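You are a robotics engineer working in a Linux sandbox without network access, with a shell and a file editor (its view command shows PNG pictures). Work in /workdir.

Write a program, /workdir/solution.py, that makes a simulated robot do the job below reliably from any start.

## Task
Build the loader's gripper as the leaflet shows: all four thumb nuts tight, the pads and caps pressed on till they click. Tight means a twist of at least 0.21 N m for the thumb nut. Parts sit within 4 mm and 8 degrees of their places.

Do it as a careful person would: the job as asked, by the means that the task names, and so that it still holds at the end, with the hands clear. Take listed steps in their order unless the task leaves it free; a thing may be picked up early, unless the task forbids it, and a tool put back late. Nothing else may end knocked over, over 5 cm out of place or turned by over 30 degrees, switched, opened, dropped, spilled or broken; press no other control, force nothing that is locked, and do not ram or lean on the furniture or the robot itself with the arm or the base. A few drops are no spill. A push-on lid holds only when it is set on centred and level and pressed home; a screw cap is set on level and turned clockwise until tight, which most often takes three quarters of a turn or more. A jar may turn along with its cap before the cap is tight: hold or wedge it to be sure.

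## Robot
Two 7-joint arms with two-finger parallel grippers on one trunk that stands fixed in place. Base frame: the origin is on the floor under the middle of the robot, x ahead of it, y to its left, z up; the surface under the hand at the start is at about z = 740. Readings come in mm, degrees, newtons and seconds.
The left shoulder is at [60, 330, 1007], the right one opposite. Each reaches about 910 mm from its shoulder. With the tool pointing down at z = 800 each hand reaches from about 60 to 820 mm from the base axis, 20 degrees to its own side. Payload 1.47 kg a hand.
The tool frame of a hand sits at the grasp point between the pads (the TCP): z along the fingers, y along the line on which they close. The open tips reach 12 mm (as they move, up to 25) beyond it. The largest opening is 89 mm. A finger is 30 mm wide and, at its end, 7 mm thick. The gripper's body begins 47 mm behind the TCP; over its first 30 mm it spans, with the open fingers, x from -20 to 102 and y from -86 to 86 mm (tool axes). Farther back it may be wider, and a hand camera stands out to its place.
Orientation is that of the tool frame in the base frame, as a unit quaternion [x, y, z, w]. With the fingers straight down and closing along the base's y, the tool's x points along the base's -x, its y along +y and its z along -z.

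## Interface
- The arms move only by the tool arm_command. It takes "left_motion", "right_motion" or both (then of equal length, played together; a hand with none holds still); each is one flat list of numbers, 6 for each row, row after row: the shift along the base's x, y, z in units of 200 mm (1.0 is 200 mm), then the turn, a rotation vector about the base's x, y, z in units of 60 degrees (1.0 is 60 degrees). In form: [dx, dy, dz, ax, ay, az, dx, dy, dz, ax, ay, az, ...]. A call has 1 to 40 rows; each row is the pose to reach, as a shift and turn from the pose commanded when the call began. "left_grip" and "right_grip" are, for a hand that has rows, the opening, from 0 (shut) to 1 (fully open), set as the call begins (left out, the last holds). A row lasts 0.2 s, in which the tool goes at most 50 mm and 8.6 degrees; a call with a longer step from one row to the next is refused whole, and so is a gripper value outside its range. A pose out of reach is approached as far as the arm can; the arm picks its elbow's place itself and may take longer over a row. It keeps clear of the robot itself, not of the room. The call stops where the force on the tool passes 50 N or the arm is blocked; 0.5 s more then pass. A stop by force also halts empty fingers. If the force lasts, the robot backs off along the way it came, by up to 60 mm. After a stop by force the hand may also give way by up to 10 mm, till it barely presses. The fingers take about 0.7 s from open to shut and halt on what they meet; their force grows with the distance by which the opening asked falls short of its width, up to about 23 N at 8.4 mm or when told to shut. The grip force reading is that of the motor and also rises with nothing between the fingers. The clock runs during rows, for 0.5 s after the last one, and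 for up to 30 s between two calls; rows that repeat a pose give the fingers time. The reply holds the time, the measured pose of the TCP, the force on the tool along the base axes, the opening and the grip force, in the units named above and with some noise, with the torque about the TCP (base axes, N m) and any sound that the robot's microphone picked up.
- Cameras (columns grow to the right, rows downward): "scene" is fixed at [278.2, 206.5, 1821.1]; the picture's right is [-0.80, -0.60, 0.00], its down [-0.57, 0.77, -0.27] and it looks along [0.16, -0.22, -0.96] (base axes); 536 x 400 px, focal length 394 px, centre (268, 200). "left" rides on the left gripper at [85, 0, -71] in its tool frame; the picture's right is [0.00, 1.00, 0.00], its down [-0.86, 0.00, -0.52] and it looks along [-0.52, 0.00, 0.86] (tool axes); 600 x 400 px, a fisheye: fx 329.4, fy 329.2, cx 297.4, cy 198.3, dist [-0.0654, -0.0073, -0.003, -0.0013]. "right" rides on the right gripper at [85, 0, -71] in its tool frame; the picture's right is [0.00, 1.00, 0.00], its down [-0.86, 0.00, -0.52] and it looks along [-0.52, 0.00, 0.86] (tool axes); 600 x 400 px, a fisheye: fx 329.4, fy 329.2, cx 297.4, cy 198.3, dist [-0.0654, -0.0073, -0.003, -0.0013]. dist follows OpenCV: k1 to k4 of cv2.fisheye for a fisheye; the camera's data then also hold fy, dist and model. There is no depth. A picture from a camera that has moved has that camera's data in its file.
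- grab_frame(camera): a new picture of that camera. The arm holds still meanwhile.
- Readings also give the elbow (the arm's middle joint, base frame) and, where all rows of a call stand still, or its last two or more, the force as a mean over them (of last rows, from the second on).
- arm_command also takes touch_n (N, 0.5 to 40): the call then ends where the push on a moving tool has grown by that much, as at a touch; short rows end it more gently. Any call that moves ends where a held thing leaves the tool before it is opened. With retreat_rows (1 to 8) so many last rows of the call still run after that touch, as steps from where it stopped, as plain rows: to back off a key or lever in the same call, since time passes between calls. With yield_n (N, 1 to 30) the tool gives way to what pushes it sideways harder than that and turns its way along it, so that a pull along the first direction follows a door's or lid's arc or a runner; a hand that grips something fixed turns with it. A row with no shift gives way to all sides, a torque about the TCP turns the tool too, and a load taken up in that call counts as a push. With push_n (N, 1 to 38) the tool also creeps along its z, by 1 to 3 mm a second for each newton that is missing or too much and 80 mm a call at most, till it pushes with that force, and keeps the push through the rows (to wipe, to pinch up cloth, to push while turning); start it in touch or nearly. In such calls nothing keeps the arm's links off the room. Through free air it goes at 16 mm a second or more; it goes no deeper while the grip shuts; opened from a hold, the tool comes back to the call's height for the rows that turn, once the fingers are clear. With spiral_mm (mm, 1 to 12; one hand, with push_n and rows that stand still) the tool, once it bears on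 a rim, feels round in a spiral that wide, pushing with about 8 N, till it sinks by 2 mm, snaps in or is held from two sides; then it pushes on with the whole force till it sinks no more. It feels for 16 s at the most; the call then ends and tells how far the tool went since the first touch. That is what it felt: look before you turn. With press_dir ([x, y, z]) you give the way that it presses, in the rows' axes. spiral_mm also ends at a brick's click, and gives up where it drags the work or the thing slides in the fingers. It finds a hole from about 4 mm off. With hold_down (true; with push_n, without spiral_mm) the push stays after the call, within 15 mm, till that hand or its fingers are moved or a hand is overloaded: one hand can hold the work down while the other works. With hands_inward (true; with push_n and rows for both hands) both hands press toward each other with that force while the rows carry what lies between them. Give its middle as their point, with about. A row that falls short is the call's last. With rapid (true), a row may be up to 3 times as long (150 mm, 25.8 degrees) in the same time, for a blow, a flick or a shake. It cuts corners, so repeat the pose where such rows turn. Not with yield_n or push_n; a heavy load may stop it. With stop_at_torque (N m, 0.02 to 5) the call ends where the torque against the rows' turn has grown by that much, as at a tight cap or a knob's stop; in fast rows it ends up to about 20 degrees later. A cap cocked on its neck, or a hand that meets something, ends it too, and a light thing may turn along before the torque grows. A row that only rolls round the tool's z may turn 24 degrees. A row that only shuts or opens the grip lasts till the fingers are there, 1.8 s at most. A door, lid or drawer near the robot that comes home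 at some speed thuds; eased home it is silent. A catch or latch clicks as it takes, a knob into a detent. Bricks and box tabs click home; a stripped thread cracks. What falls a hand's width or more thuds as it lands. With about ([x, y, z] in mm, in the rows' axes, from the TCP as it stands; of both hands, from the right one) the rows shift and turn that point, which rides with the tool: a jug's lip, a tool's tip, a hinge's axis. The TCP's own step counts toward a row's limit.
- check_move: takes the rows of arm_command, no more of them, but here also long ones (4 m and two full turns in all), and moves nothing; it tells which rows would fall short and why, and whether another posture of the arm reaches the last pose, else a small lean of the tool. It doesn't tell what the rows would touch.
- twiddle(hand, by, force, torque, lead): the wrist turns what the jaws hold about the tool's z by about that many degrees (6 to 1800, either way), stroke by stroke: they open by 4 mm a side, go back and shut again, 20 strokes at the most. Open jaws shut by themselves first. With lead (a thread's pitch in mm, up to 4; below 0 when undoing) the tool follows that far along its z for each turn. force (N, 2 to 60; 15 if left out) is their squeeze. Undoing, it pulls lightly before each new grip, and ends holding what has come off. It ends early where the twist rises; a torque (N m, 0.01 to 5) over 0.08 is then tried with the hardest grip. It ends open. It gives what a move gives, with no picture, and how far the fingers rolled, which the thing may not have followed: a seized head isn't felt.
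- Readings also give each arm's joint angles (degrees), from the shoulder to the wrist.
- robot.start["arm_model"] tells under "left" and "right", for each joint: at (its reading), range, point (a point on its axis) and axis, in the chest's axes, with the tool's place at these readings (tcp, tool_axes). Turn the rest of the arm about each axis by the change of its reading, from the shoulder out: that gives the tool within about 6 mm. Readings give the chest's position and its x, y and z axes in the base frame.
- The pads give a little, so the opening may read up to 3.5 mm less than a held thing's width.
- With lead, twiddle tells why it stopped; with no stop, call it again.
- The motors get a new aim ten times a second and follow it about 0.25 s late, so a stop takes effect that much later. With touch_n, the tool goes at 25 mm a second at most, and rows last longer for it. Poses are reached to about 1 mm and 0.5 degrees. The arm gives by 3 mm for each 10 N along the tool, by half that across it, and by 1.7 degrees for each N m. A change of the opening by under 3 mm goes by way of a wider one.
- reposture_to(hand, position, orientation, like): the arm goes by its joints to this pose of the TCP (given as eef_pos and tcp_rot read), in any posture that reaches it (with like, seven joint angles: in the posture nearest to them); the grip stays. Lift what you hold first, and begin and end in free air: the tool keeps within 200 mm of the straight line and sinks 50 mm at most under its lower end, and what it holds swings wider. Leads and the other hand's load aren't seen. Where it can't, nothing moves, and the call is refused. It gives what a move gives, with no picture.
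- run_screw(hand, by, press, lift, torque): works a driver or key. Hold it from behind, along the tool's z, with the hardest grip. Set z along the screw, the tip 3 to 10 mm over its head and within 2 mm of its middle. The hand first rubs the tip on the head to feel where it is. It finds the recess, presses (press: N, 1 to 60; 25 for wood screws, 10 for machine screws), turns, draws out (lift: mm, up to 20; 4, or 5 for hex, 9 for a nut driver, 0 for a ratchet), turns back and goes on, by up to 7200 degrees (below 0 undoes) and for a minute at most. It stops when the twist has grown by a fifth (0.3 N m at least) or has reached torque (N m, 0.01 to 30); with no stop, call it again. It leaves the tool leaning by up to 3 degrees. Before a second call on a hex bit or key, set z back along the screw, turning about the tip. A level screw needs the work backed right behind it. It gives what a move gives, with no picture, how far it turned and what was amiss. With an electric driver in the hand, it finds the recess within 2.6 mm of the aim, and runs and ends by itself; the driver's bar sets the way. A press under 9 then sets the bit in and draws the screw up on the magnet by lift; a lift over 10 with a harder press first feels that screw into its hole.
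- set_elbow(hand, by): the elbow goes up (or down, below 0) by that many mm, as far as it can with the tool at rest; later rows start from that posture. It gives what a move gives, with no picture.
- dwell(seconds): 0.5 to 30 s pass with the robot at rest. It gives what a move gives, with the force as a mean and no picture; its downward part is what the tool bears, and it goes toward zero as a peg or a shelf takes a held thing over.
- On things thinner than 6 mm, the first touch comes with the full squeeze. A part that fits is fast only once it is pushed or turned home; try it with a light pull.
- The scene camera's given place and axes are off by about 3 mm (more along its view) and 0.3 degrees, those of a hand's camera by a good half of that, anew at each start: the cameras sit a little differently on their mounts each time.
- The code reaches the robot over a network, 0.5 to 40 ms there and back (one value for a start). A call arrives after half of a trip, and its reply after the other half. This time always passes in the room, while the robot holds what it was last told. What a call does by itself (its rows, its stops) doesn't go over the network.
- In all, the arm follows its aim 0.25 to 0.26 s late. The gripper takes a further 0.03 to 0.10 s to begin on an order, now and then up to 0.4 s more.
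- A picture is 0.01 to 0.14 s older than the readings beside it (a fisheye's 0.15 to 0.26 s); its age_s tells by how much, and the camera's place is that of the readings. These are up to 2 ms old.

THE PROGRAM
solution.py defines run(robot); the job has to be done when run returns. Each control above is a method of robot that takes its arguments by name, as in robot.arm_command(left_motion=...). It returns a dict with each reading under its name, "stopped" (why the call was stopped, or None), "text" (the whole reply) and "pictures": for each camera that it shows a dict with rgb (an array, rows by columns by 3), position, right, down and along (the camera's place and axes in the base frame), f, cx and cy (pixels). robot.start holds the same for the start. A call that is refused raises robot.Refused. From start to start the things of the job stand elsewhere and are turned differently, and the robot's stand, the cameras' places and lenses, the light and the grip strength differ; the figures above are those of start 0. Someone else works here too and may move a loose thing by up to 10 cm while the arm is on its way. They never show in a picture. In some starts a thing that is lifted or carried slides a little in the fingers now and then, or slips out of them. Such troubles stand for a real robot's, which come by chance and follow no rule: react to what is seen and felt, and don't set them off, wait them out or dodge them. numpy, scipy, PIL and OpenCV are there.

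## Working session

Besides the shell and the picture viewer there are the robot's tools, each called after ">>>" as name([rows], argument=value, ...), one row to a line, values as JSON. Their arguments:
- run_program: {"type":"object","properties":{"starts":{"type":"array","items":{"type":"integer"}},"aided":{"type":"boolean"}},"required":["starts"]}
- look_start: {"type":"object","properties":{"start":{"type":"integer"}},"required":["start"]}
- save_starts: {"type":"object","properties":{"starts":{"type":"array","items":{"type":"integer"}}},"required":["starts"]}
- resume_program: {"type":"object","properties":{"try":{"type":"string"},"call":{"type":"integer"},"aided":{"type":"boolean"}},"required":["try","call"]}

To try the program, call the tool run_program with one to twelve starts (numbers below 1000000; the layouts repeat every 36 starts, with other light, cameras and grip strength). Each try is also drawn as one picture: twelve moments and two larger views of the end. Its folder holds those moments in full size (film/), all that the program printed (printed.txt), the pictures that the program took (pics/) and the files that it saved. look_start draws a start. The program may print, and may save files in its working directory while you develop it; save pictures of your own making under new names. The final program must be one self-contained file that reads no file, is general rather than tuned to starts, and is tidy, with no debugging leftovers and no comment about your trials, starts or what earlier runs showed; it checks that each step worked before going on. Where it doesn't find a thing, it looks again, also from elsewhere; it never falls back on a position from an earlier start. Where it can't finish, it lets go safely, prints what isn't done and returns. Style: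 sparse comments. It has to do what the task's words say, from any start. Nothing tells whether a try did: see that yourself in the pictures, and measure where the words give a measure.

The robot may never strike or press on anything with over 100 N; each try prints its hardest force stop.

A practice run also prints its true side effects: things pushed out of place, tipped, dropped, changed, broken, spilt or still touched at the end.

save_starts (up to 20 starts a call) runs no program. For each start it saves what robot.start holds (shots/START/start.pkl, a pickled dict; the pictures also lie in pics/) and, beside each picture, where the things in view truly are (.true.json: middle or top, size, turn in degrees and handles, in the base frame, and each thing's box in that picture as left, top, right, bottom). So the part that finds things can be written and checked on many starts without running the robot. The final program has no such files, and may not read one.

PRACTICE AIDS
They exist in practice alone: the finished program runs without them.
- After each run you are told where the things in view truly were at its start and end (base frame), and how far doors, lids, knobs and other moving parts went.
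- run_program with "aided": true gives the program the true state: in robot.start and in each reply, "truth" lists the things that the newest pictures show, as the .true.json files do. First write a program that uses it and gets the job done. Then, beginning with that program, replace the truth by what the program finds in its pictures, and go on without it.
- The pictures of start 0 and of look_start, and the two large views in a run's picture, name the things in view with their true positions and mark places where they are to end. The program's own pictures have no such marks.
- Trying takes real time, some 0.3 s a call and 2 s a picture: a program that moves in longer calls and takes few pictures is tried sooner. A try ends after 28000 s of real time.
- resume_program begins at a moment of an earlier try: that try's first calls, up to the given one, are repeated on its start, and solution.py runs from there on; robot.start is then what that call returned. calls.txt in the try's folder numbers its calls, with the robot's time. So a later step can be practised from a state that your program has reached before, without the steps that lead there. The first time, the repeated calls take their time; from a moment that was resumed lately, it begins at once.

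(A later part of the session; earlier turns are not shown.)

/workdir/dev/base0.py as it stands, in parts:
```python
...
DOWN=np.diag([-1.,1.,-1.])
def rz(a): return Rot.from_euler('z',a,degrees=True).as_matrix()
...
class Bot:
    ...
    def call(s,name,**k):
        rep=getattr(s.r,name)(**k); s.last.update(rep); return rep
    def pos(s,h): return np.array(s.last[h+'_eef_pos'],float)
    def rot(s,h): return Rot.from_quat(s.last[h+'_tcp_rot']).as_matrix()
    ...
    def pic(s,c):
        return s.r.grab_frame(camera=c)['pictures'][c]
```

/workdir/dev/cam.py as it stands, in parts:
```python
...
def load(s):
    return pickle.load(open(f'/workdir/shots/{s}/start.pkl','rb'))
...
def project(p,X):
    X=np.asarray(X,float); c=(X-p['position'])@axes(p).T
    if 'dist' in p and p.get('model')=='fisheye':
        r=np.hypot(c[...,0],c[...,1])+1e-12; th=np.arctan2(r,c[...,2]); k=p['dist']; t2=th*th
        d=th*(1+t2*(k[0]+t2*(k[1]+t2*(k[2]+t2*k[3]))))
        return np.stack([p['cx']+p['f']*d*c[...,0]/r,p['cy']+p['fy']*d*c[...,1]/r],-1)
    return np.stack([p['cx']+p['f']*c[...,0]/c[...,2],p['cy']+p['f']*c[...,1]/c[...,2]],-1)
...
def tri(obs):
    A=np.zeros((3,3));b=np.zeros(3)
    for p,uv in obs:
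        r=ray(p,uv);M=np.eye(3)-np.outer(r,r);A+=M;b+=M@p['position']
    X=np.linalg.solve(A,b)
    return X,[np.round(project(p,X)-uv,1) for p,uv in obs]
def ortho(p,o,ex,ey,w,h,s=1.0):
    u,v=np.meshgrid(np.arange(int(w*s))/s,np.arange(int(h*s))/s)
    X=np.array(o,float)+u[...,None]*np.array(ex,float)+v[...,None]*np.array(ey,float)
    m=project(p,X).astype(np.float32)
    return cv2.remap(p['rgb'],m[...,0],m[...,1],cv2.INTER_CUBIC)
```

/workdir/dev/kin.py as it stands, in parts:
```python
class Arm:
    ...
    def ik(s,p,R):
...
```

View /workdir/v/sheet.png

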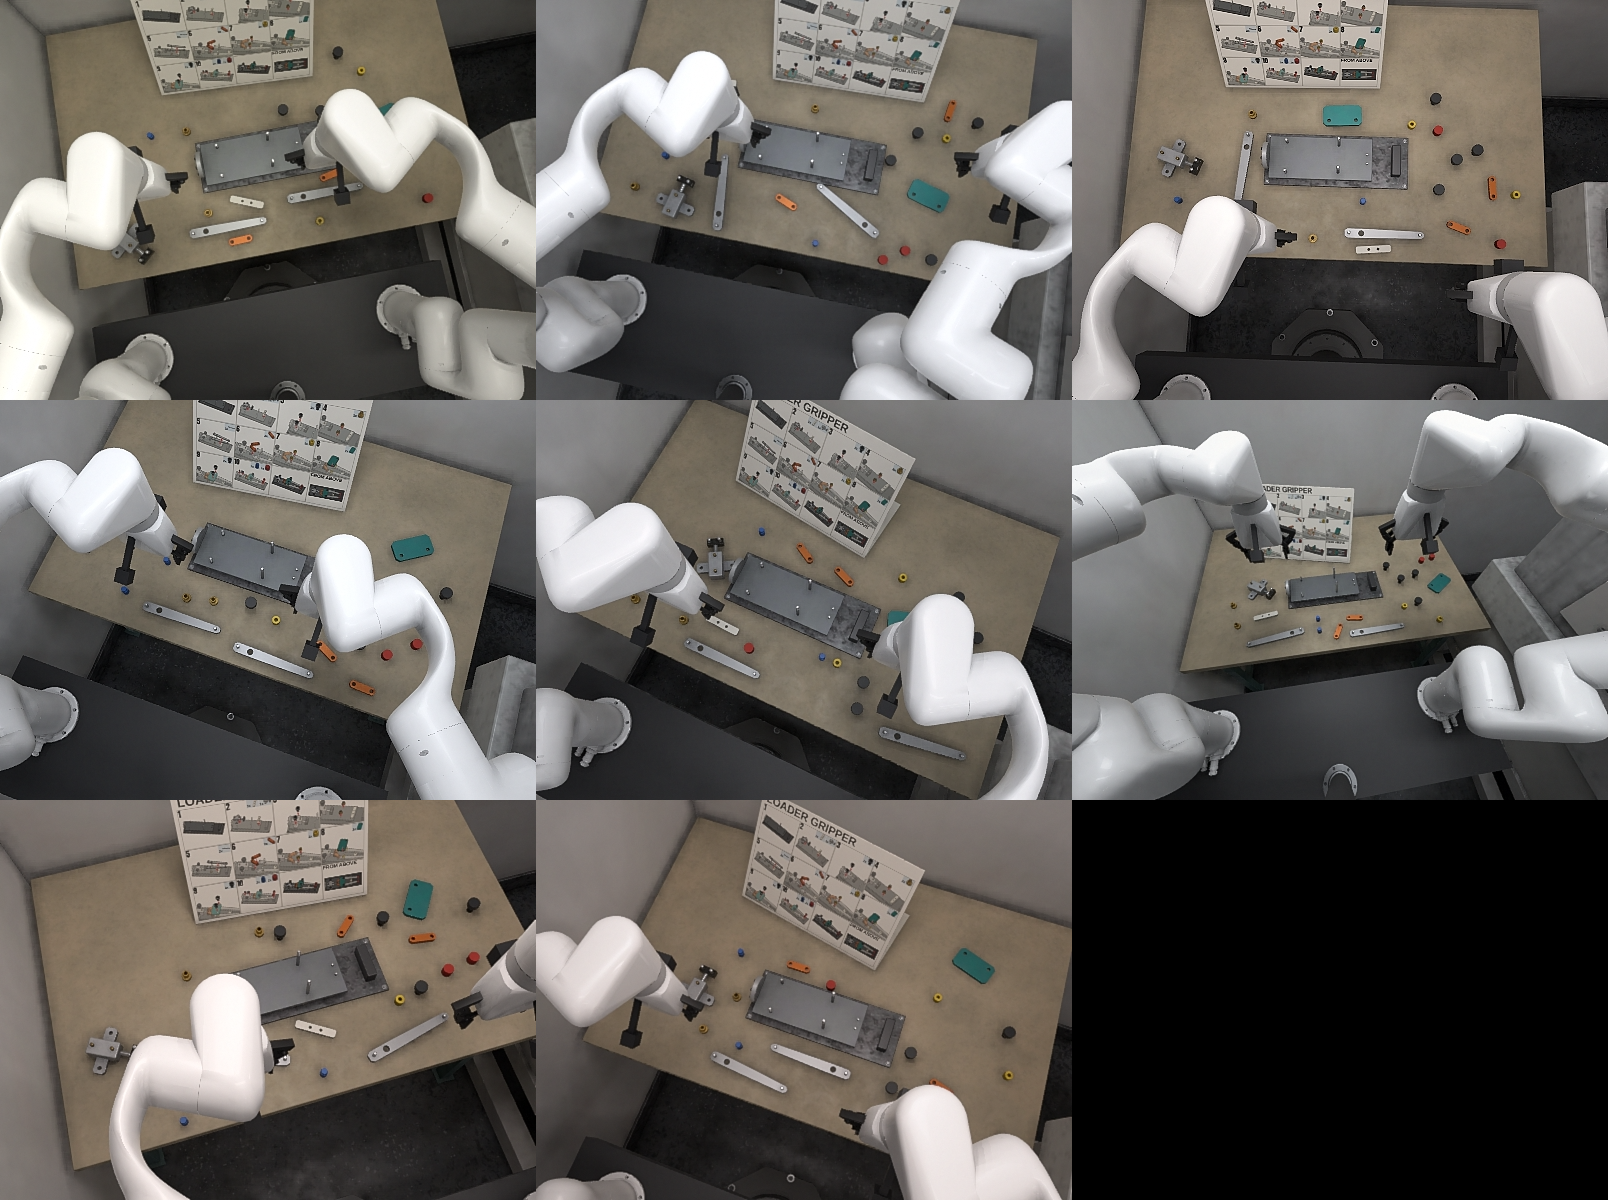

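```bash
cd /workdir; cat > dev/e2.py <<'E'
def run(robot):
    b=Bot(robot); arms={h:Arm(robot.start,h) for h in ('left','right')}
    log=[]
    def jgo(h,p,R):
        q=arms[h].ik(np.array(p,float),R)
        if q is None or abs(q[6])>174: print('no ik',p,q); return False
        try: rep=b.call('reposture_to',hand=h,position=[float(v) for v in p],orientation=Rot.from_matrix(R).as_quat().tolist(),like=q.tolist())
        except robot.Refused as e: print('refused',p,e); return False
        print(h,np.round(p),'err',np.round(b.pos(h)-p,1),rep['stopped'],np.round(q),rep[h+'_joint angles'],rep['t'])
        return True
    def shot(h,tag):
        rep=b.call('grab_frame',camera=h)
        log.append(dict(tag=tag,h=h,pic=rep['pictures'][h],pos=b.pos(h),rot=b.rot(h),q=b.last[h+'_joint angles']))
        return rep
    def view(h,tag,c,z,yaw,off=15):
        R=rz(yaw)@DOWN; p=np.array([c[0],c[1],z])-R[:,0]*off
        if jgo(h,p,R): return shot(h,tag)
    jgo('right',[350,-400,1000],rz(-60)@DOWN); jgo('left',[350,400,1000],rz(60)@DOWN)
    print(shot('scene','scene')['text']) if False else None
    sc=b.pic('scene')
    for yaw in (0,90,180,270):
        for y in (120,0): r=view('left','fix',(585,y),860,yaw)
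    print(r['text'])
    view('left','fix',(585,20),950,90); view('left','fix',(585,20),950,180)
    for tag,c in (('cyl',(676,316)),('rail',(727,183)),('bush',(457,325)),('cap',(516,241)),('lever',(388,117))):
        for yaw in ((20,110,200,290) if tag in('cyl','lever') else (70,180,290)):
            view('left',tag,c,830 if tag in('cyl','lever','rail') else 810,yaw,0)
    jgo('left',[350,400,1000],rz(60)@DOWN)
    for yaw in (0,-90,-180,-270):
        for y in (-120,0): view('right','fix',(585,y),860,yaw)
    for tag,c in (('link',(466,-237)),('sleeve',(479,-305)),('cover',(586,-367)),('nut',(695,-282)),('pad',(690,-134))):
        for yaw in (-70,-180,-290):
            view('right',tag,c,820 if tag in('nut','pad') else 812,yaw,0)
    jgo('right',[350,-400,1000],rz(-60)@DOWN)
    pickle.dump(log,open('log_e2.pkl','wb'))
E
cat dev/base0.py dev/kin.py dev/e2.py > solution.py
```

```text
(no output)
```

>>> run_program(starts=[0])

```text
start 0: the program ran to its end; ended at 168 s after 105 calls; force stops 0; side effects: none; picture: runs/004_start0/film.png
truly, at the start (base frame, mm): air cylinder middle [676.0, 316.0, 761.0], turned 20.0 degrees; slide rail middle [727.0, 183.0, 745.0], turned -86.0 degrees; flanged bush middle [355.0, 386.0, 751.0], turned -68.0 degrees; finger lever middle [388.0, 117.0, 755.0], turned -109.0 degrees; toggle link middle [466.0, -237.0, 746.0], turned -158.0 degrees; spacer sleeve middle [689.0, -217.0, 749.0], turned -100.0 degrees; flanged bush middle [457.0, 325.0, 751.0], turned -179.0 degrees; finger lever middle [379.0, -149.0, 755.0], turned -79.0 degrees; toggle link middle [445.0, -378.0, 746.0], turned 162.0 degrees; spacer sleeve middle [479.0, -305.0, 749.0], turned 91.0 degrees; cover plate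 middle [586.0, -367.0, 745.0], turned 11.0 degrees; jaw pad middle [716.0, -72.0, 751.0], turned -23.0 degrees; port cap middle [461.0, -23.0, 753.0], turned 164.0 degrees; jaw pad middle [690.0, -134.0, 751.0], turned -22.0 degrees; port cap middle [516.0, 241.0, 753.0], turned -154.0 degrees; thumb nut middle [708.0, -350.0, 758.0], turned -156.0 degrees
truly, at the end (base frame, mm): air cylinder middle [676.0, 316.0, 761.0], turned 20.0 degrees; slide rail middle [727.0, 183.0, 745.0], turned -86.0 degrees; flanged bush middle [355.0, 386.0, 751.0], turned -68.0 degrees; finger lever middle [388.0, 117.0, 755.0], turned -109.0 degrees; toggle link middle [466.0, -237.0, 746.0], turned -158.0 degrees; spacer sleeve middle [689.0, -217.0, 749.0], turned -100.0 degrees; flanged bush middle [457.0, 325.0, 751.0], turned -179.0 degrees; finger lever middle [379.0, -149.0, 755.0], turned -79.0 degrees; toggle link middle [445.0, -378.0, 746.0], turned 162.0 degrees; spacer sleeve middle [479.0, -305.0, 749.0], turned 91.0 degrees; cover plate middle [586.0, -367.0, 745.0], turned 11.0 degrees; jaw pad middle [716.0, -72.0, 751.0], turned -23.0 degrees; port cap middle [461.0, -23.0, 753.0], turned 164.0 degrees; jaw pad middle [690.0, -134.0, 751.0], turned -22.0 degrees; port cap middle [516.0, 241.0, 753.0], turned -154.0 degrees; thumb nut middle [708.0, -350.0, 758.0], turned -156.0 degrees
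, -0.2, 57.4, 33.0] 102.8
right [ 585. -105.  860.] err [ 0.   0.6 -0.4] None [ 23.  26.   0. 101.   0.  53. 113.] [23.7, 25.5, -0.5, 101.3, 0.3, 53.0, 113.2] 105.1
right [585.  15. 860.] err [ 0.8 -0.7  0. ] None [ 33.  37.   0.  83.   0.  60. 123.] [32.4, 36.7, 1.1, 83.3, -0.8, 60.1, 123.8] 107.0
right [ 466. -237.  812.] err [ 0.2  0.1 -0.5] None [ 13.   5.   0. 139.  -0.  35. -97.] [8.1, 5.4, 4.7, 139.4, -0.6, 35.1, -96.7] 112.9
right [ 466. -237.  812.] err [-0.1  0.1 -0.6] None [ 13.   5.   0. 139.  -0.  35.  13.] [14.1, 5.4, -1.2, 139.4, 0.1, 35.2, 13.0] 115.8
right [ 466. -237.  812.] err [-0.2  0.6 -0.5] None [ 13.   5.   0. 139.   0.  35. 123.] [20.1, 5.4, -7.1, 139.5, 1.2, 35.1, 122.0] 118.8
right [ 479. -305.  812.] err [0.3 0.  0.1] None [   3.    6.    0.  139.   -0.   35. -107.] [0.1, 5.9, 3.3, 138.7, -0.4, 35.4, -106.0] 124.0
right [ 479. -305.  812.] err [ 0.3 -0.1  0.1] None [  3.   6.   0. 139.  -0.  35.   3.] [6.7, 5.9, -3.2, 138.7, 0.7, 35.4, 2.9] 127.0
right [ 479. -305.  812.] err [-0.1  0.   0.1] None [  3.   6.   0. 139.   0.  35. 113.] [5.8, 5.8, -2.3, 138.9, 0.2, 35.3, 113.3] 129.9
right [ 586. -367.  812.] err [0.3 0.4 0.1] None [  -4.   23.    0.  114.   -0.   43. -114.] [-6.9, 22.7, 3.1, 114.5, -1.7, 42.8, -112.9] 135.1
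right [ 586. -367.  812.] err [0.1 0.  0.1] None [ -4.  23.   0. 114.  -0.  43.  -4.] [-3.8, 22.7, -0.3, 114.4, 0.2, 42.9, -4.2] 138.0
right [ 586. -367.  812.] err [ 0.4 -0.1  0.2] None [ -4.  23.   0. 114.   0.  43. 106.] [-2.6, 22.7, -1.5, 114.5, 0.9, 42.7, 105.3] 141.0
right [ 695. -282.  820.] err [ 0.1  0.2 -0.3] None [   4.   41.    0.   82.   -0.   56. -106.] [2.8, 41.2, 2.0, 82.7, -1.5, 55.9, -104.6] 145.9
right [ 695. -282.  820.] err [0.2 0.4 0.1] None [ 4. 41.  0. 82. -0. 56.  4.] [5.4, 41.4, -1.4, 82.1, 1.2, 56.5, 3.8] 148.8
right [ 695. -282.  820.] err [-0.2  0.5  0.2] None [  4.  41.   0.  82.   0.  56. 114.] [5.1, 41.1, -1.1, 82.8, 0.9, 55.9, 113.9] 151.7
right [ 690. -134.  820.] err [-0.1 -0.1 -0.5] None [ 17.  46.   0.  74.  -0.  60. -93.] [16.1, 46.5, 1.7, 73.5, -1.6, 60.1, -91.8] 156.5
right [ 690. -134.  820.] err [-0.2  0.3  0.5] None [17. 46.  0. 74.  0. 60. 17.] [17.7, 46.3, -0.6, 73.7, 0.7, 60.0, 17.0] 159.5
right [ 690. -134.  820.] err [0.3 0.4 0.3] None [ 17.  46.   0.  74.   0.  60. 127.] [18.5, 46.3, -1.8, 73.8, 1.6, 59.7, 126.4] 162.4
right [ 350 -400 1000] err [-0.2  0.4 -0.3] None [ -14.  -36.    0.  143.   -0.   72. -134.] [-13.5, -35.7, 0.1, 143.2, -0.1, 72.4, -133.3] 168.2
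```

```bash
cd /workdir; ls runs/*start0 | head -30; cat runs/004_start0/printed.txt | cut -c1-170 | head -70
```

```text
runs/003_start0:
calls.txt
film
film.png
pics
printed.txt
solution.py

runs/004_start0:
calls.txt
film
film.png
log_e2.pkl
pics
printed.txt
solution.py
right [ 350 -400 1000] err [-0.1 -0.2 -0.5] None [ -14.  -36.    0.  143.   -0.   72. -134.] [-13.4, -35.7, -0.1, 143.2, -0.1, 72.4, -133.4] 2.5
left [ 350  400 1000] err [-0.6  0.1  0. ] None [ -14.  -36.    0.  143.    0.   73. -134.] [-13.3, -35.7, -0.2, 143.2, -0.1, 72.5, -133.5] 4.4
left [600. 120. 860.] err [ 0.5 -1.  -0.2] None [  21.   27.    0.   99.    0.   54. -159.] [20.6, 27.2, 0.8, 98.5, -0.4, 54.3, -158.3] 6.4
left [600.   0. 860.] err [ 0.  -0.4 -0.1] None [  31.   38.    0.   82.    0.   61. -149.] [31.3, 37.7, 0.3, 81.6, -0.2, 60.8, -148.3] 7.7
left [585. 135. 860.] err [ 0.   0.7 -0.1] None [ 20.  24.   0. 104.   0.  52. -70.] [19.8, 23.4, 0.7, 104.4, -0.5, 51.9, -69.4] 10.1
left [585.  15. 860.] err [-0.4 -0.5 -0.3] None [ 31.  33.   0.  89.   0.  58. -59.] [31.1, 33.4, -0.1, 88.6, 0.1, 58.1, -58.8] 11.3
left [570. 120. 860.] err [0.  0.5 0.3] None [ 22.  22.   0. 106.  -0.  52.  22.] [22.3, 21.9, 0.0, 106.5, -0.1, 51.4, 22.3] 13.7
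left [570.   0. 860.] err [ 0.4 -0.2 -0.5] None [33. 32.  0. 90. -0. 57. 33.] [32.5, 32.5, 0.5, 90.2, -0.5, 57.3, 33.1] 14.8
left [585. 105. 860.] err [ 0.   0.9 -0.3] None [ 23.  26.   0. 101.  -0.  53. 113.] [25.0, 25.5, -2.1, 101.2, 1.0, 53.2, 112.5] 17.1
left [585. -15. 860.] err [ 0.7  0.3 -0.1] None [ 33.  37.   0.  83.  -0.  60. 123.] [33.6, 36.7, -0.3, 83.2, -0.1, 60.1, 123.3] 18.3
taken
left [585.  35. 950.] err [-0.4  0.  -0.3] None [ 29.  27.   0.  84.   0.  69. -61.] [27.7, 26.5, 2.1, 84.4, -0.9, 69.0, -60.2] 22.7
left [570.  20. 950.] err [0.1 0.7 0.1] None [31. 25.  0. 86. -0. 69. 31.] [31.9, 25.5, -0.9, 85.8, 0.3, 68.8, 31.2] 25.2
left [676. 316. 830.] err [ 0.3  0.  -0.3] None [   1.   36.    0.   89.    0.   55. -159.] [-0.4, 36.6, 2.3, 88.7, -1.8, 54.9, -157.6] 29.7
left [676. 316. 830.] err [0.  0.1 0. ] None [  1.  36.   0.  89.   0.  55. -69.] [1.4, 36.5, -0.2, 88.8, 0.2, 54.9, -68.6] 32.3
left [676. 316. 830.] err [ 0.  -0.5  0. ] None [ 1. 36.  0. 89. -0. 55. 21.] [2.4, 36.3, -1.4, 89.1, 1.3, 54.6, 20.4] 34.8
left [676. 316. 830.] err [-0.3  0.2 -0.4] None [  1.  36.   0.  89.  -0.  55. 111.] [3.5, 36.2, -2.8, 89.5, 2.1, 54.2, 109.9] 37.4
left [727. 183. 830.] err [0.4 0.  0.1] None [ 12.  52.   0.  62.   0.  66. -98.] [11.6, 52.1, 1.5, 62.0, -1.5, 66.0, -96.9] 42.2
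left [727. 183. 830.] err [-0.1 -0.5 -0.1] None [12. 52.  0. 62. -0. 66. 12.] [12.8, 52.0, -0.5, 62.1, 0.4, 65.9, 12.2] 45.1
left [727. 183. 830.] err [-0.1 -0.3 -0.1] None [ 12.  52.   0.  62.  -0.  66. 122.] [13.3, 51.8, -1.4, 62.5, 1.3, 65.6, 121.9] 48.0
left [457. 325. 810.] err [ 0.1 -0.2 -0.3] None [   1.    3.    0.  143.    0.   34. -109.] [-1.8, 2.5, 2.4, 143.6, 0.0, 33.8, -109.1] 53.4
left [457. 325. 810.] err [ 0.1 -0.2 -0.3] None [  1.   3.   0. 144.   0.  34.   1.] [1.4, 2.6, -0.6, 143.5, -0.2, 34.0, 1.1] 56.3
left [457. 325. 810.] err [ 0.1 -0.3 -0.3] None [  1.   3.   0. 143.  -0.  34. 111.] [4.6, 2.6, -3.8, 143.4, 0.3, 34.1, 110.6] 59.2
left [516. 241. 810.] err [-0.4 -0.3 -0.3] None [ 11.  13.   0. 129.   0.  38. -99.] [9.8, 13.1, 1.3, 129.2, -0.7, 37.6, -98.2] 64.1
left [516. 241. 810.] err [ 0.5 -0.3 -0.1] None [ 11.  13.   0. 129.   0.  38.  11.] [12.4, 13.3, -1.4, 128.9, 0.5, 38.0, 10.8] 67.0
left [516. 241. 810.] err [ 0.3  0.  -0.2] None [ 11.  13.   0. 129.  -0.  38. 121.] [14.4, 13.2, -3.4, 129.2, 1.5, 37.5, 119.8] 70.0
left [388. 117. 830.] err [ 0.  -0.3  0.1] None [  33.   -1.    0.  144.    0.   38. -127.] [17.0, -1.6, 16.1, 144.1, 0.7, 37.3, -127.6] 75.6
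left [388. 117. 830.] err [0.4 0.1 0.2] None [ 33.  -1.   0. 144.   0.  37. -37.] [15.5, -1.4, 17.6, 143.8, 0.3, 37.7, -37.1] 78.2
left [388. 117. 830.] err [-0.2  0.1  0.1] None [ 33.  -1.   0. 144.  -0.  37.  53.] [14.0, -1.6, 19.1, 144.0, 0.6, 37.5, 52.6] 80.7
left [388. 117. 830.] err [-0.4  0.2  0.1] None [ 33.  -1.   0. 144.  -0.  38. 143.] [12.5, -1.6, 20.6, 143.9, 0.7, 37.7, 142.7] 83.3
left [ 350  400 1000] err [-0.4  0.1  0.1] None [ -14.  -36.    0.  143.    0.   73. -134.] [-13.4, -35.7, -0.1, 143.2, -0.2, 72.5, -133.3] 89.4
right [ 600. -120.  860.] err [ 0.1 -0.9 -0.1] None [  21.   27.    0.   99.   -0.   54. -159.] [20.1, 27.1, 1.2, 98.6, -0.6, 54.4, -158.4] 92.2
right [600.   0. 860.] err [ 0.1 -0.6  0.4] None [  31.   38.    0.   82.   -0.   61. -149.] [31.0, 37.7, 0.5, 81.5, -0.3, 61.0, -148.4] 93.4
right [ 585. -135.  860.] err [-0.1  0.1 -0.3] None [ 20.  24.   0. 104.  -0.  52. -70.] [19.8, 23.5, 0.7, 104.3, -0.4, 52.1, -69.5] 96.5
right [585. -15. 860.] err [ 0.5 -0.4 -0.1] None [ 31.  33.   0.  89.  -0.  58. -59.] [31.0, 33.2, -0.1, 88.9, 0.0, 57.6, -59.3] 98.4
right [ 570. -120.  860.] err [-0.2  0.1  0.1] None [ 22.  22.   0. 106.   0.  52.  22.] [22.4, 22.1, 0.0, 106.3, 0.2, 51.6, 22.2] 101.5
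right [570.  -0. 860.] err [-0.1  0.3  0.1] None [33. 32.  0. 90.  0. 57. 33.] [32.5, 32.4, 0.5, 90.2, -0.2, 57.4, 33.0] 102.8
right [ 585. -105.  860.] err [ 0.   0.6 -0.4] None [ 23.  26.   0. 101.   0.  53. 113.] [23.7, 25.5, -0.5, 101.3, 0.3, 53.0, 113.2] 105.1
right [585.  15. 860.] err [ 0.8 -0.7  0. ] None [ 33.  37.   0.  83.   0.  60. 123.] [32.4, 36.7, 1.1, 83.3, -0.8, 60.1, 123.8] 107.0
right [ 466. -237.  812.] err [ 0.2  0.1 -0.5] None [ 13.   5.   0. 139.  -0.  35. -97.] [8.1, 5.4, 4.7, 139.4, -0.6, 35.1, -96.7] 112.9
right [ 466. -237.  812.] err [-0.1  0.1 -0.6] None [ 13.   5.   0. 139.  -0.  35.  13.] [14.1, 5.4, -1.2, 139.4, 0.1, 35.2, 13.0] 115.8
right [ 466. -237.  812.] err [-0.2  0.6 -0.5] None [ 13.   5.   0. 139.   0.  35. 123.] [20.1, 5.4, -7.1, 139.5, 1.2, 35.1, 122.0] 118.8
right [ 479. -305.  812.] err [0.3 0.  0.1] None [   3.    6.    0.  139.   -0.   35. -107.] [0.1, 5.9, 3.3, 138.7, -0.4, 35.4, -106.0] 124.0
right [ 479. -305.  812.] err [ 0.3 -0.1  0.1] None [  3.   6.   0. 139.  -0.  35.   3.] [6.7, 5.9, -3.2, 138.7, 0.7, 35.4, 2.9] 127.0
right [ 479. -305.  812.] err [-0.1  0.   0.1] None [  3.   6.   0. 139.   0.  35. 113.] [5.8, 5.8, -2.3, 138.9, 0.2, 35.3, 113.3] 129.9
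right [ 586. -367.  812.] err [0.3 0.4 0.1] None [  -4.   23.    0.  114.   -0.   43. -114.] [-6.9, 22.7, 3.1, 114.5, -1.7, 42.8, -112.9] 135.1
right [ 586. -367.  812.] err [0.1 0.  0.1] None [ -4.  23.   0. 114.  -0.  43.  -4.] [-3.8, 22.7, -0.3, 114.4, 0.2, 42.9, -4.2] 138.0
right [ 586. -367.  812.] err [ 0.4 -0.1  0.2] None [ -4.  23.   0. 114.   0.  43. 106.] [-2.6, 22.7, -1.5, 114.5, 0.9, 42.7, 105.3] 141.0
right [ 695. -282.  820.] err [ 0.1  0.2 -0.3] None [   4.   41.    0.   82.   -0.   56. -106.] [2.8, 41.2, 2.0, 82.7, -1.5, 55.9, -104.6] 145.9
right [ 695. -282.  820.] err [0.2 0.4 0.1] None [ 4. 41.  0. 82. -0. 56.  4.] [5.4, 41.4, -1.4, 82.1, 1.2, 56.5, 3.8] 148.8
right [ 695. -282.  820.] err [-0.2  0.5  0.2] None [  4.  41.   0.  82.   0.  56. 114.] [5.1, 41.1, -1.1, 82.8, 0.9, 55.9, 113.9] 151.7
right [ 690. -134.  820.] err [-0.1 -0.1 -0.5] None [ 17.  46.   0.  74.  -0.  60. -93.] [16.1, 46.5, 1.7, 73.5, -1.6, 60.1, -91.8] 156.5
right [ 690. -134.  820.] err [-0.2  0.3  0.5] None [17. 46.  0. 74.  0. 60. 17.] [17.7, 46.3, -0.6, 73.7, 0.7, 60.0, 17.0] 159.5
right [ 690. -134.  820.] err [0.3 0.4 0.3] None [ 17.  46.   0.  74.   0.  60. 127.] [18.5, 46.3, -1.8, 73.8, 1.6, 59.7, 126.4] 162.4
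right [ 350 -400 1000] err [-0.2  0.4 -0.3] None [ -14.  -36.    0.  143.   -0.   72. -134.] [-13.5, -35.7, 0.1, 143.2, -0.1, 72.4, -133.3] 168.2
```

```bash
cd /workdir/dev; cat > sheet.py <<'E'
import numpy as np, cv2
def sheet(ims,cols,path,labels=None,gamma=0.8):
    ims=[np.ascontiguousarray((255*(i/255.)**gamma).astype(np.uint8)) for i in ims]
    H=max(i.shape[0] for i in ims);W=max(i.shape[1] for i in ims)
    ims=[cv2.copyMakeBorder(i,0,H-i.shape[0],0,W-i.shape[1],0) for i in ims]
    if labels:
        for i,l in zip(ims,labels): cv2.putText(i,str(l),(4,14),0,0.5,(255,255,0),1,cv2.LINE_AA)
    while len(ims)%cols: ims.append(ims[0]*0)
    cv2.imwrite(path,np.vstack([np.hstack(ims[r:r+cols]) for r in range(0,len(ims),cols)])[:,:,::-1])
E
python3 -c "
from cam import *; from sheet import *
L=pickle.load(open('../runs/004_start0/log_e2.pkl','rb'))
print([(i,l['tag']) for i,l in enumerate(L)])
idx=[0,2,4,5,8,29,30,31,32]
sheet([L[i]['pic']['rgb'] for i in idx],3,'../v/a.png',idx)
"
```

```text
[(0, 'fix'), (1, 'fix'), (2, 'fix'), (3, 'fix'), (4, 'fix'), (5, 'fix'), (6, 'fix'), (7, 'fix'), (8, 'fix'), (9, 'fix'), (10, 'cyl'), (11, 'cyl'), (12, 'cyl'), (13, 'cyl'), (14, 'rail'), (15, 'rail'), (16, 'rail'), (17, 'bush'), (18, 'bush'), (19, 'bush'), (20, 'cap'), (21, 'cap'), (22, 'cap'), (23, 'lever'), (24, 'lever'), (25, 'lever'), (26, 'lever'), (27, 'fix'), (28, 'fix'), (29, 'fix'), (30, 'fix'), (31, 'fix'), (32, 'fix'), (33, 'fix'), (34, 'fix'), (35, 'link'), (36, 'link'), (37, 'link'), (38, 'sleeve'), (39, 'sleeve'), (40, 'sleeve'), (41, 'cover'), (42, 'cover'), (43, 'cover'), (44, 'nut'), (45, 'nut'), (46, 'nut'), (47, 'pad'), (48, 'pad'), (49, 'pad')]
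```

View /workdir/v/a.png

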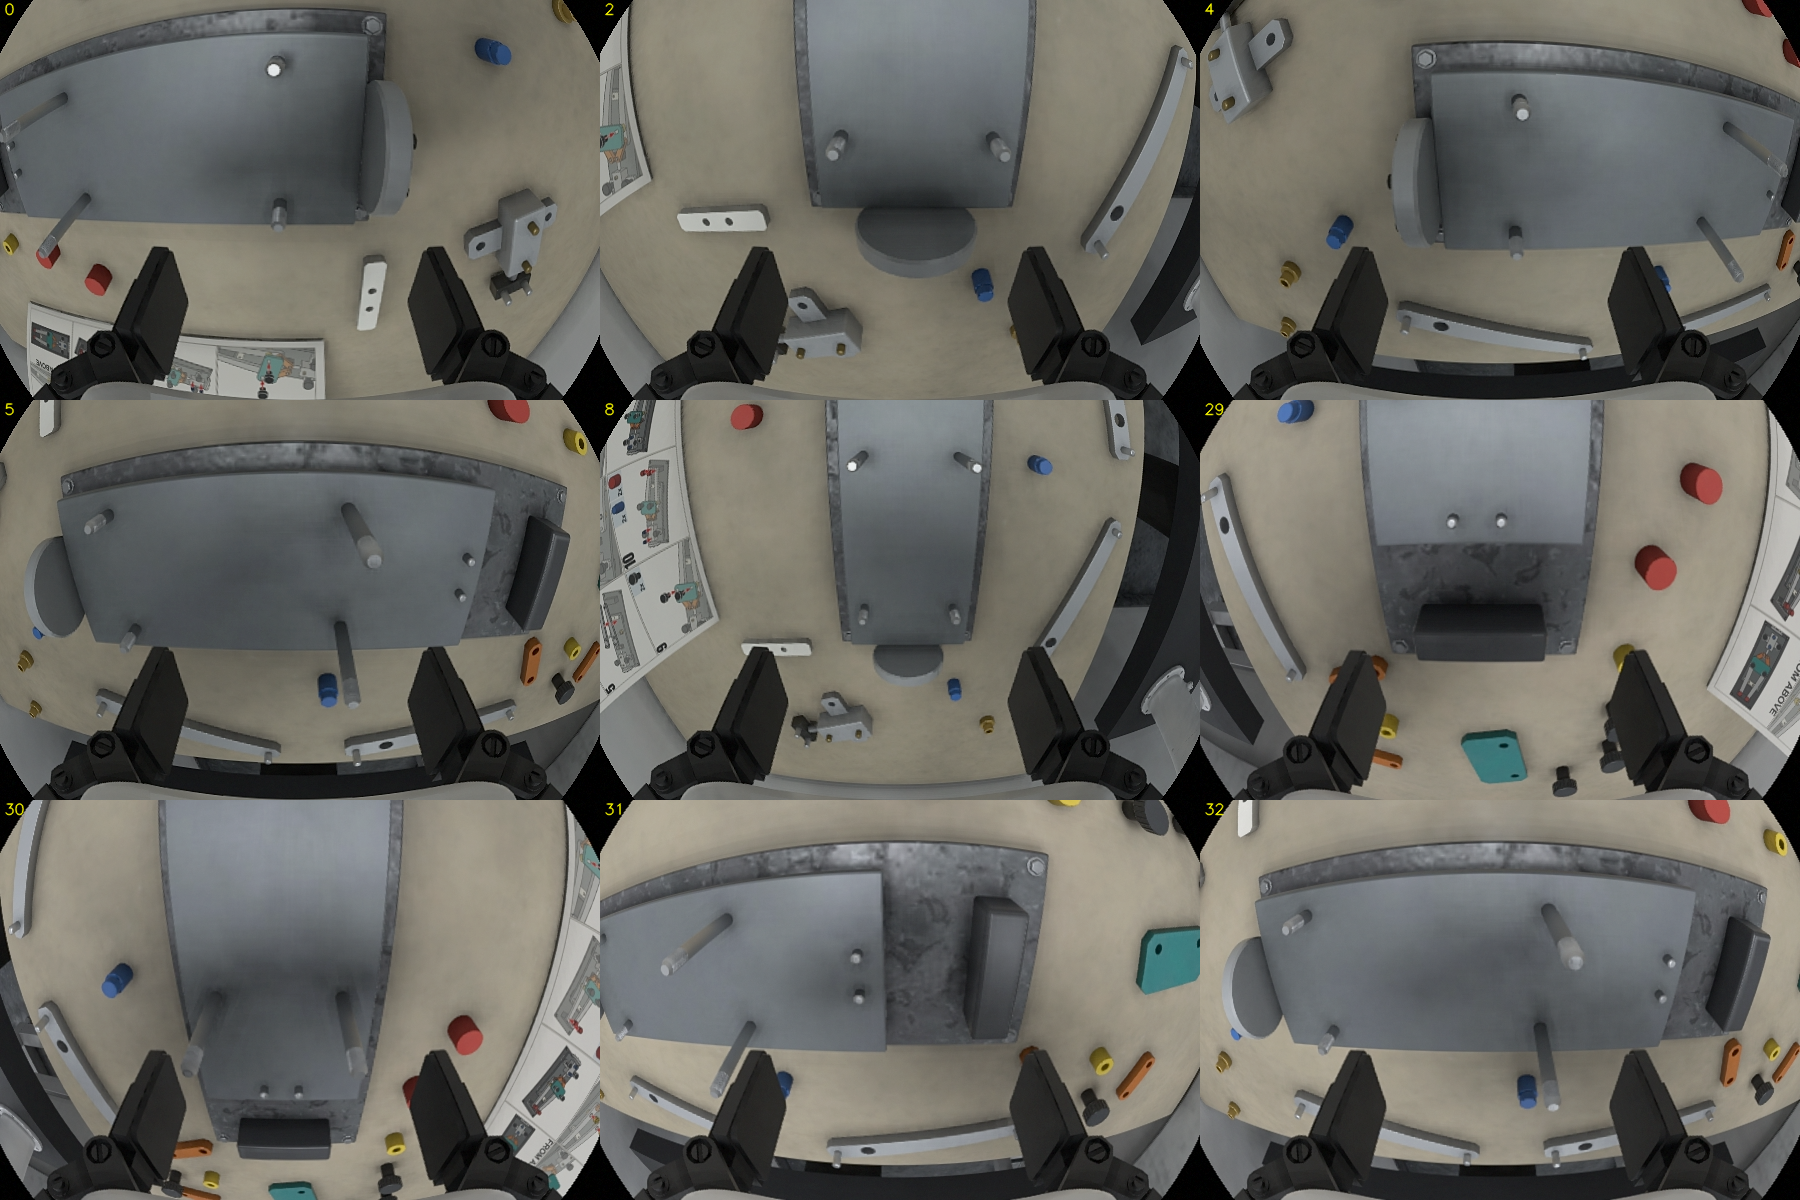

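```bash
cd /workdir/dev; python3 -c "
from cam import *; from sheet import *
L=pickle.load(open('../runs/004_start0/log_e2.pkl','rb'))
C=dict(cyl=(676,316),rail=(727,183),bush=(457,325),cap=(516,241),lever=(388,117),link=(466,-237),sleeve=(479,-305),cover=(586,-367),nut=(695,-282),pad=(690,-134))
def crop(i,w,s):
    l=L[i];u,v=project(l['pic'],[*C[l['tag']],752]); 
    return cv2.resize(cv2.getRectSubPix(l['pic']['rgb'],(w,w),(u,v)),None,fx=s,fy=s,interpolation=cv2.INTER_CUBIC)
idx=[10,11,12,13,23,24,25,26]
sheet([crop(i,270,1.6) if i<20 else crop(i,400,1.08) for i in idx],4,'../v/a.png',idx)
idx=[17,18,20,21,38,39,44,45,47,48]
sheet([crop(i,90,4) for i in idx]+[crop(i,180,2) for i in (14,15,35,36,41)],5,'../v/b.png',idx+[14,15,35,36,41])
"
```

```text
(no output)
```

View /workdir/v/a.png

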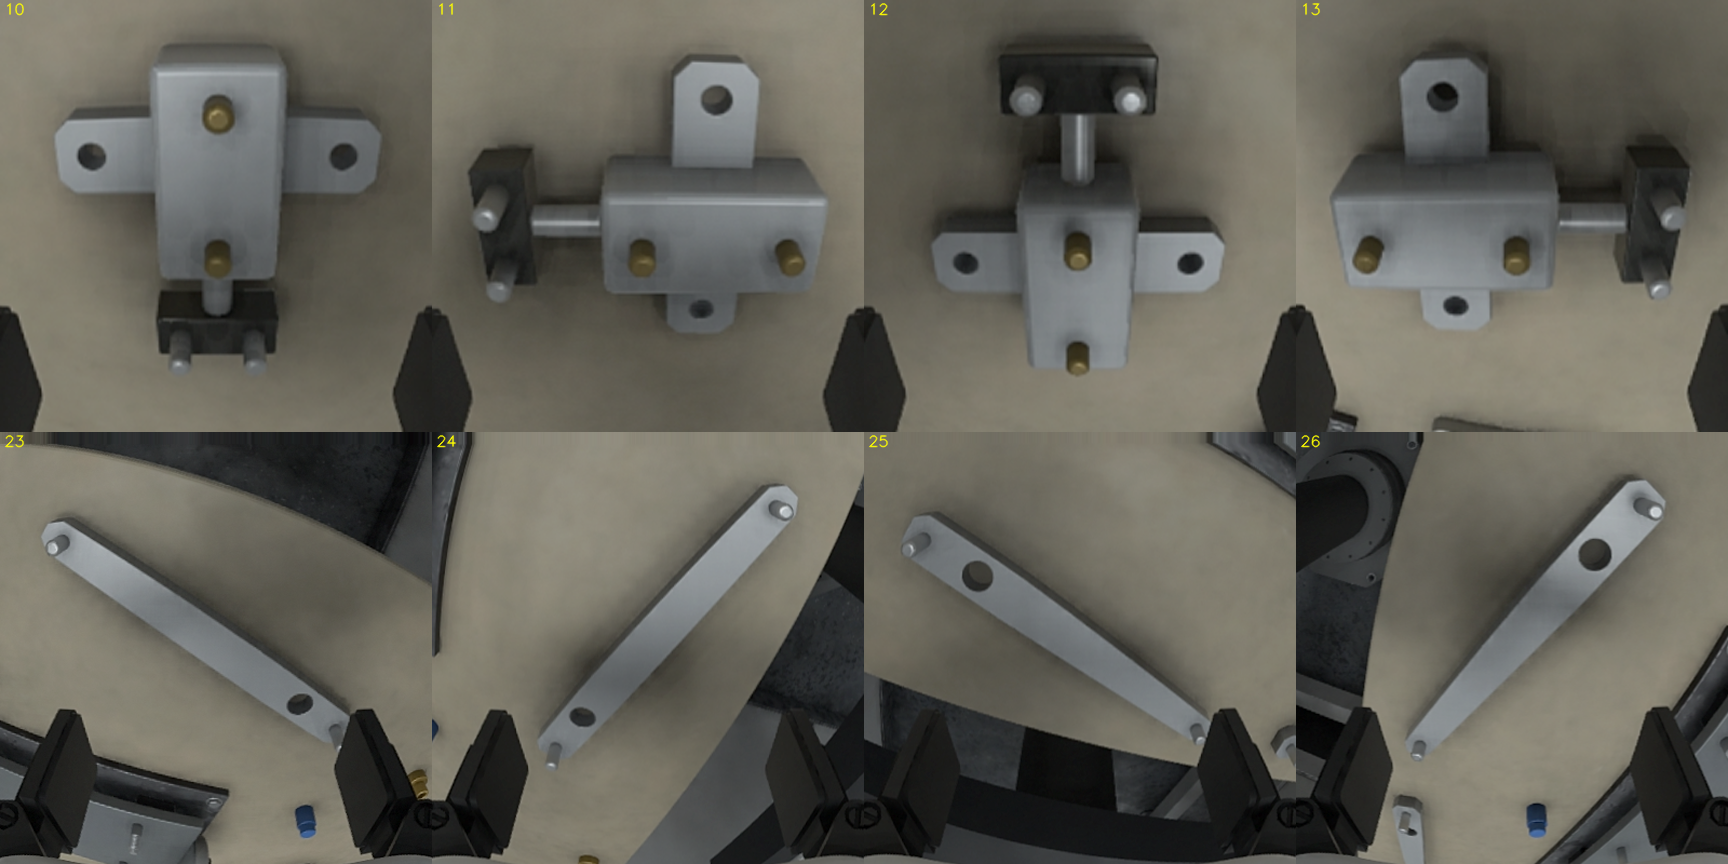

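View /workdir/v/b.png

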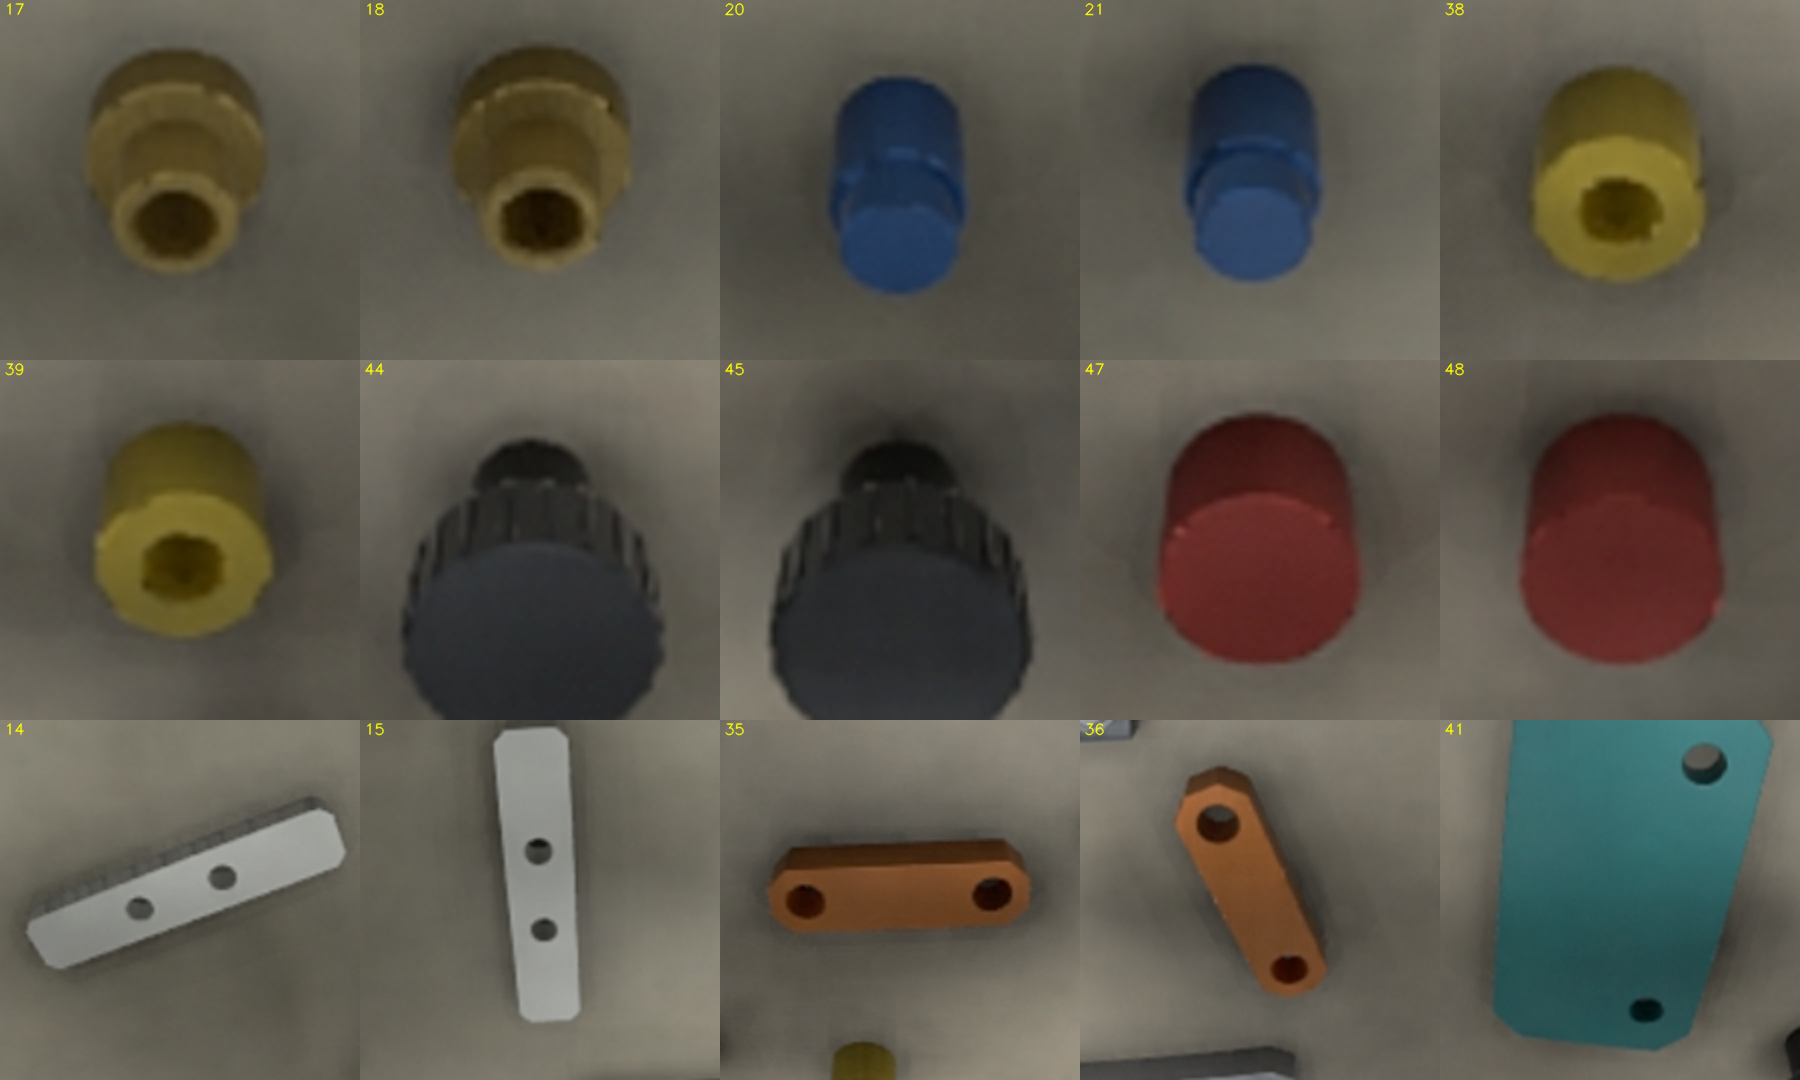

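```bash
cd /workdir/dev; python3 -c "
from cam import *; from sheet import *
L=pickle.load(open('../runs/004_start0/log_e2.pkl','rb'))
def T(n,*o):
    X,r=tri([(L[i]['pic'],np.array(uv,float)) for i,uv in o]); print(n,np.round(X,1),np.abs(r).max()); return X
T('postfar top',(5,(374,160)),(4,(584,171)),(8,(252,66)),(31,(67,168)))
T('postnear top',(5,(352,301)),(4,(536,274)),(8,(376,67)),(31,(116,290)))
T('postfar base',(5,(349,108)),(8,(263,53)),(31,(127,118)))
T('stud near top',(0,(274,69)),(2,(404,154)),(4,(316,252)))
T('stud far top',(0,(278,224)),(2,(233,153)),(4,(322,113)))
T('dowel near',(29,(251,123)),(31,(259,198)))
T('dowel far',(29,(301,123)),(31,(256,159)))
T('plate c near left',(2,(412,207)),(0,(368,37)))
T('plate c far left',(2,(216,207)),(0,(354,222)),(4,(231,74)))
T('plate c far right',(31,(281,72)),(29,(382,143)))
T('plate c near right',(31,(285,250)),(29,(177,144)))
T('sub far right',(31,(448,54)),(29,(376,252)))
T('sub far left',(4,(212,45)),(5,(63,74)))
T('rest far top',(31,(428,112)),(29,(345,260)))
T('rest far top2',(31,(394,109)),(29,(347,235)))
T('rest near top',(31,(403,240)),(29,(218,260)))
T('flange top',(0,(400,145)),(2,(316,268)),(4,(204,182)))
def O(i,c,yaw,z,w,h,s):
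    e=np.array([np.cos(np.radians(yaw)),np.sin(np.radians(yaw)),0]);f=np.array([e[1],-e[0],0])
    im=ortho(L[i]['pic'],np.array([*c,740+z])-e*w/2-f*h/2,e,f,w,h,s).copy()
    for x in range(-200,200,10):
        for y in range(-200,200,10): cv2.circle(im,(int((x+w/2)*s),int((y+h/2)*s)),1 if x%50 or y%50 else 2,(255,0,0),-1)
    return im
sheet([O(10,(676,316),20,12,130,120,4),O(12,(676,316),20,32,130,120,4),O(41,(586,-367),11,10,130,120,4),O(14,(727,183),4,10,130,40,4),O(35,(466,-237),-158,12,130,40,4)],3,'../v/a.png')
a=cv2.imread('../v/a.png')[:640];b=O(25,(388,117),-109,10,220,40,7)[:,:,::-1]
cv2.imwrite('../v/a.png',np.vstack([a[:,:1540],b]))
"
```

```text
postfar top [610.7 -25.2 833.1] 2.7
postnear top [538.3 -24.7 829.9] 2.7
postfar base [611.4 -26.3 773.4] 2.0
stud near top [535.4 109.9 791.9] 1.6
stud far top [615.  109.8 792.5] 0.9
dowel near [562.3 -98.8 778. ] 0.2
dowel far [586.5 -98.7 779.6] 0.1
plate c near left [519.7 150.7 777.4] 2.4
plate c far left [631.3 153.8 770.1] 4.6
plate c far right [ 629.7 -111.6  771.2] 0.3
plate c near right [ 518.7 -111.8  770. ] 0.1
sub far right [ 644.6 -209.6  745.2] 0.8
sub far left [645.  170.9 738.4] 0.9
rest far top [ 614.4 -185.1  780.2] 0.3
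rest far top2 [ 614.1 -167.1  778.2] 0.4
rest near top [ 536.4 -182.9  783.3] 0.0
flange top [574.9 171.4 791.5] 14.3
```

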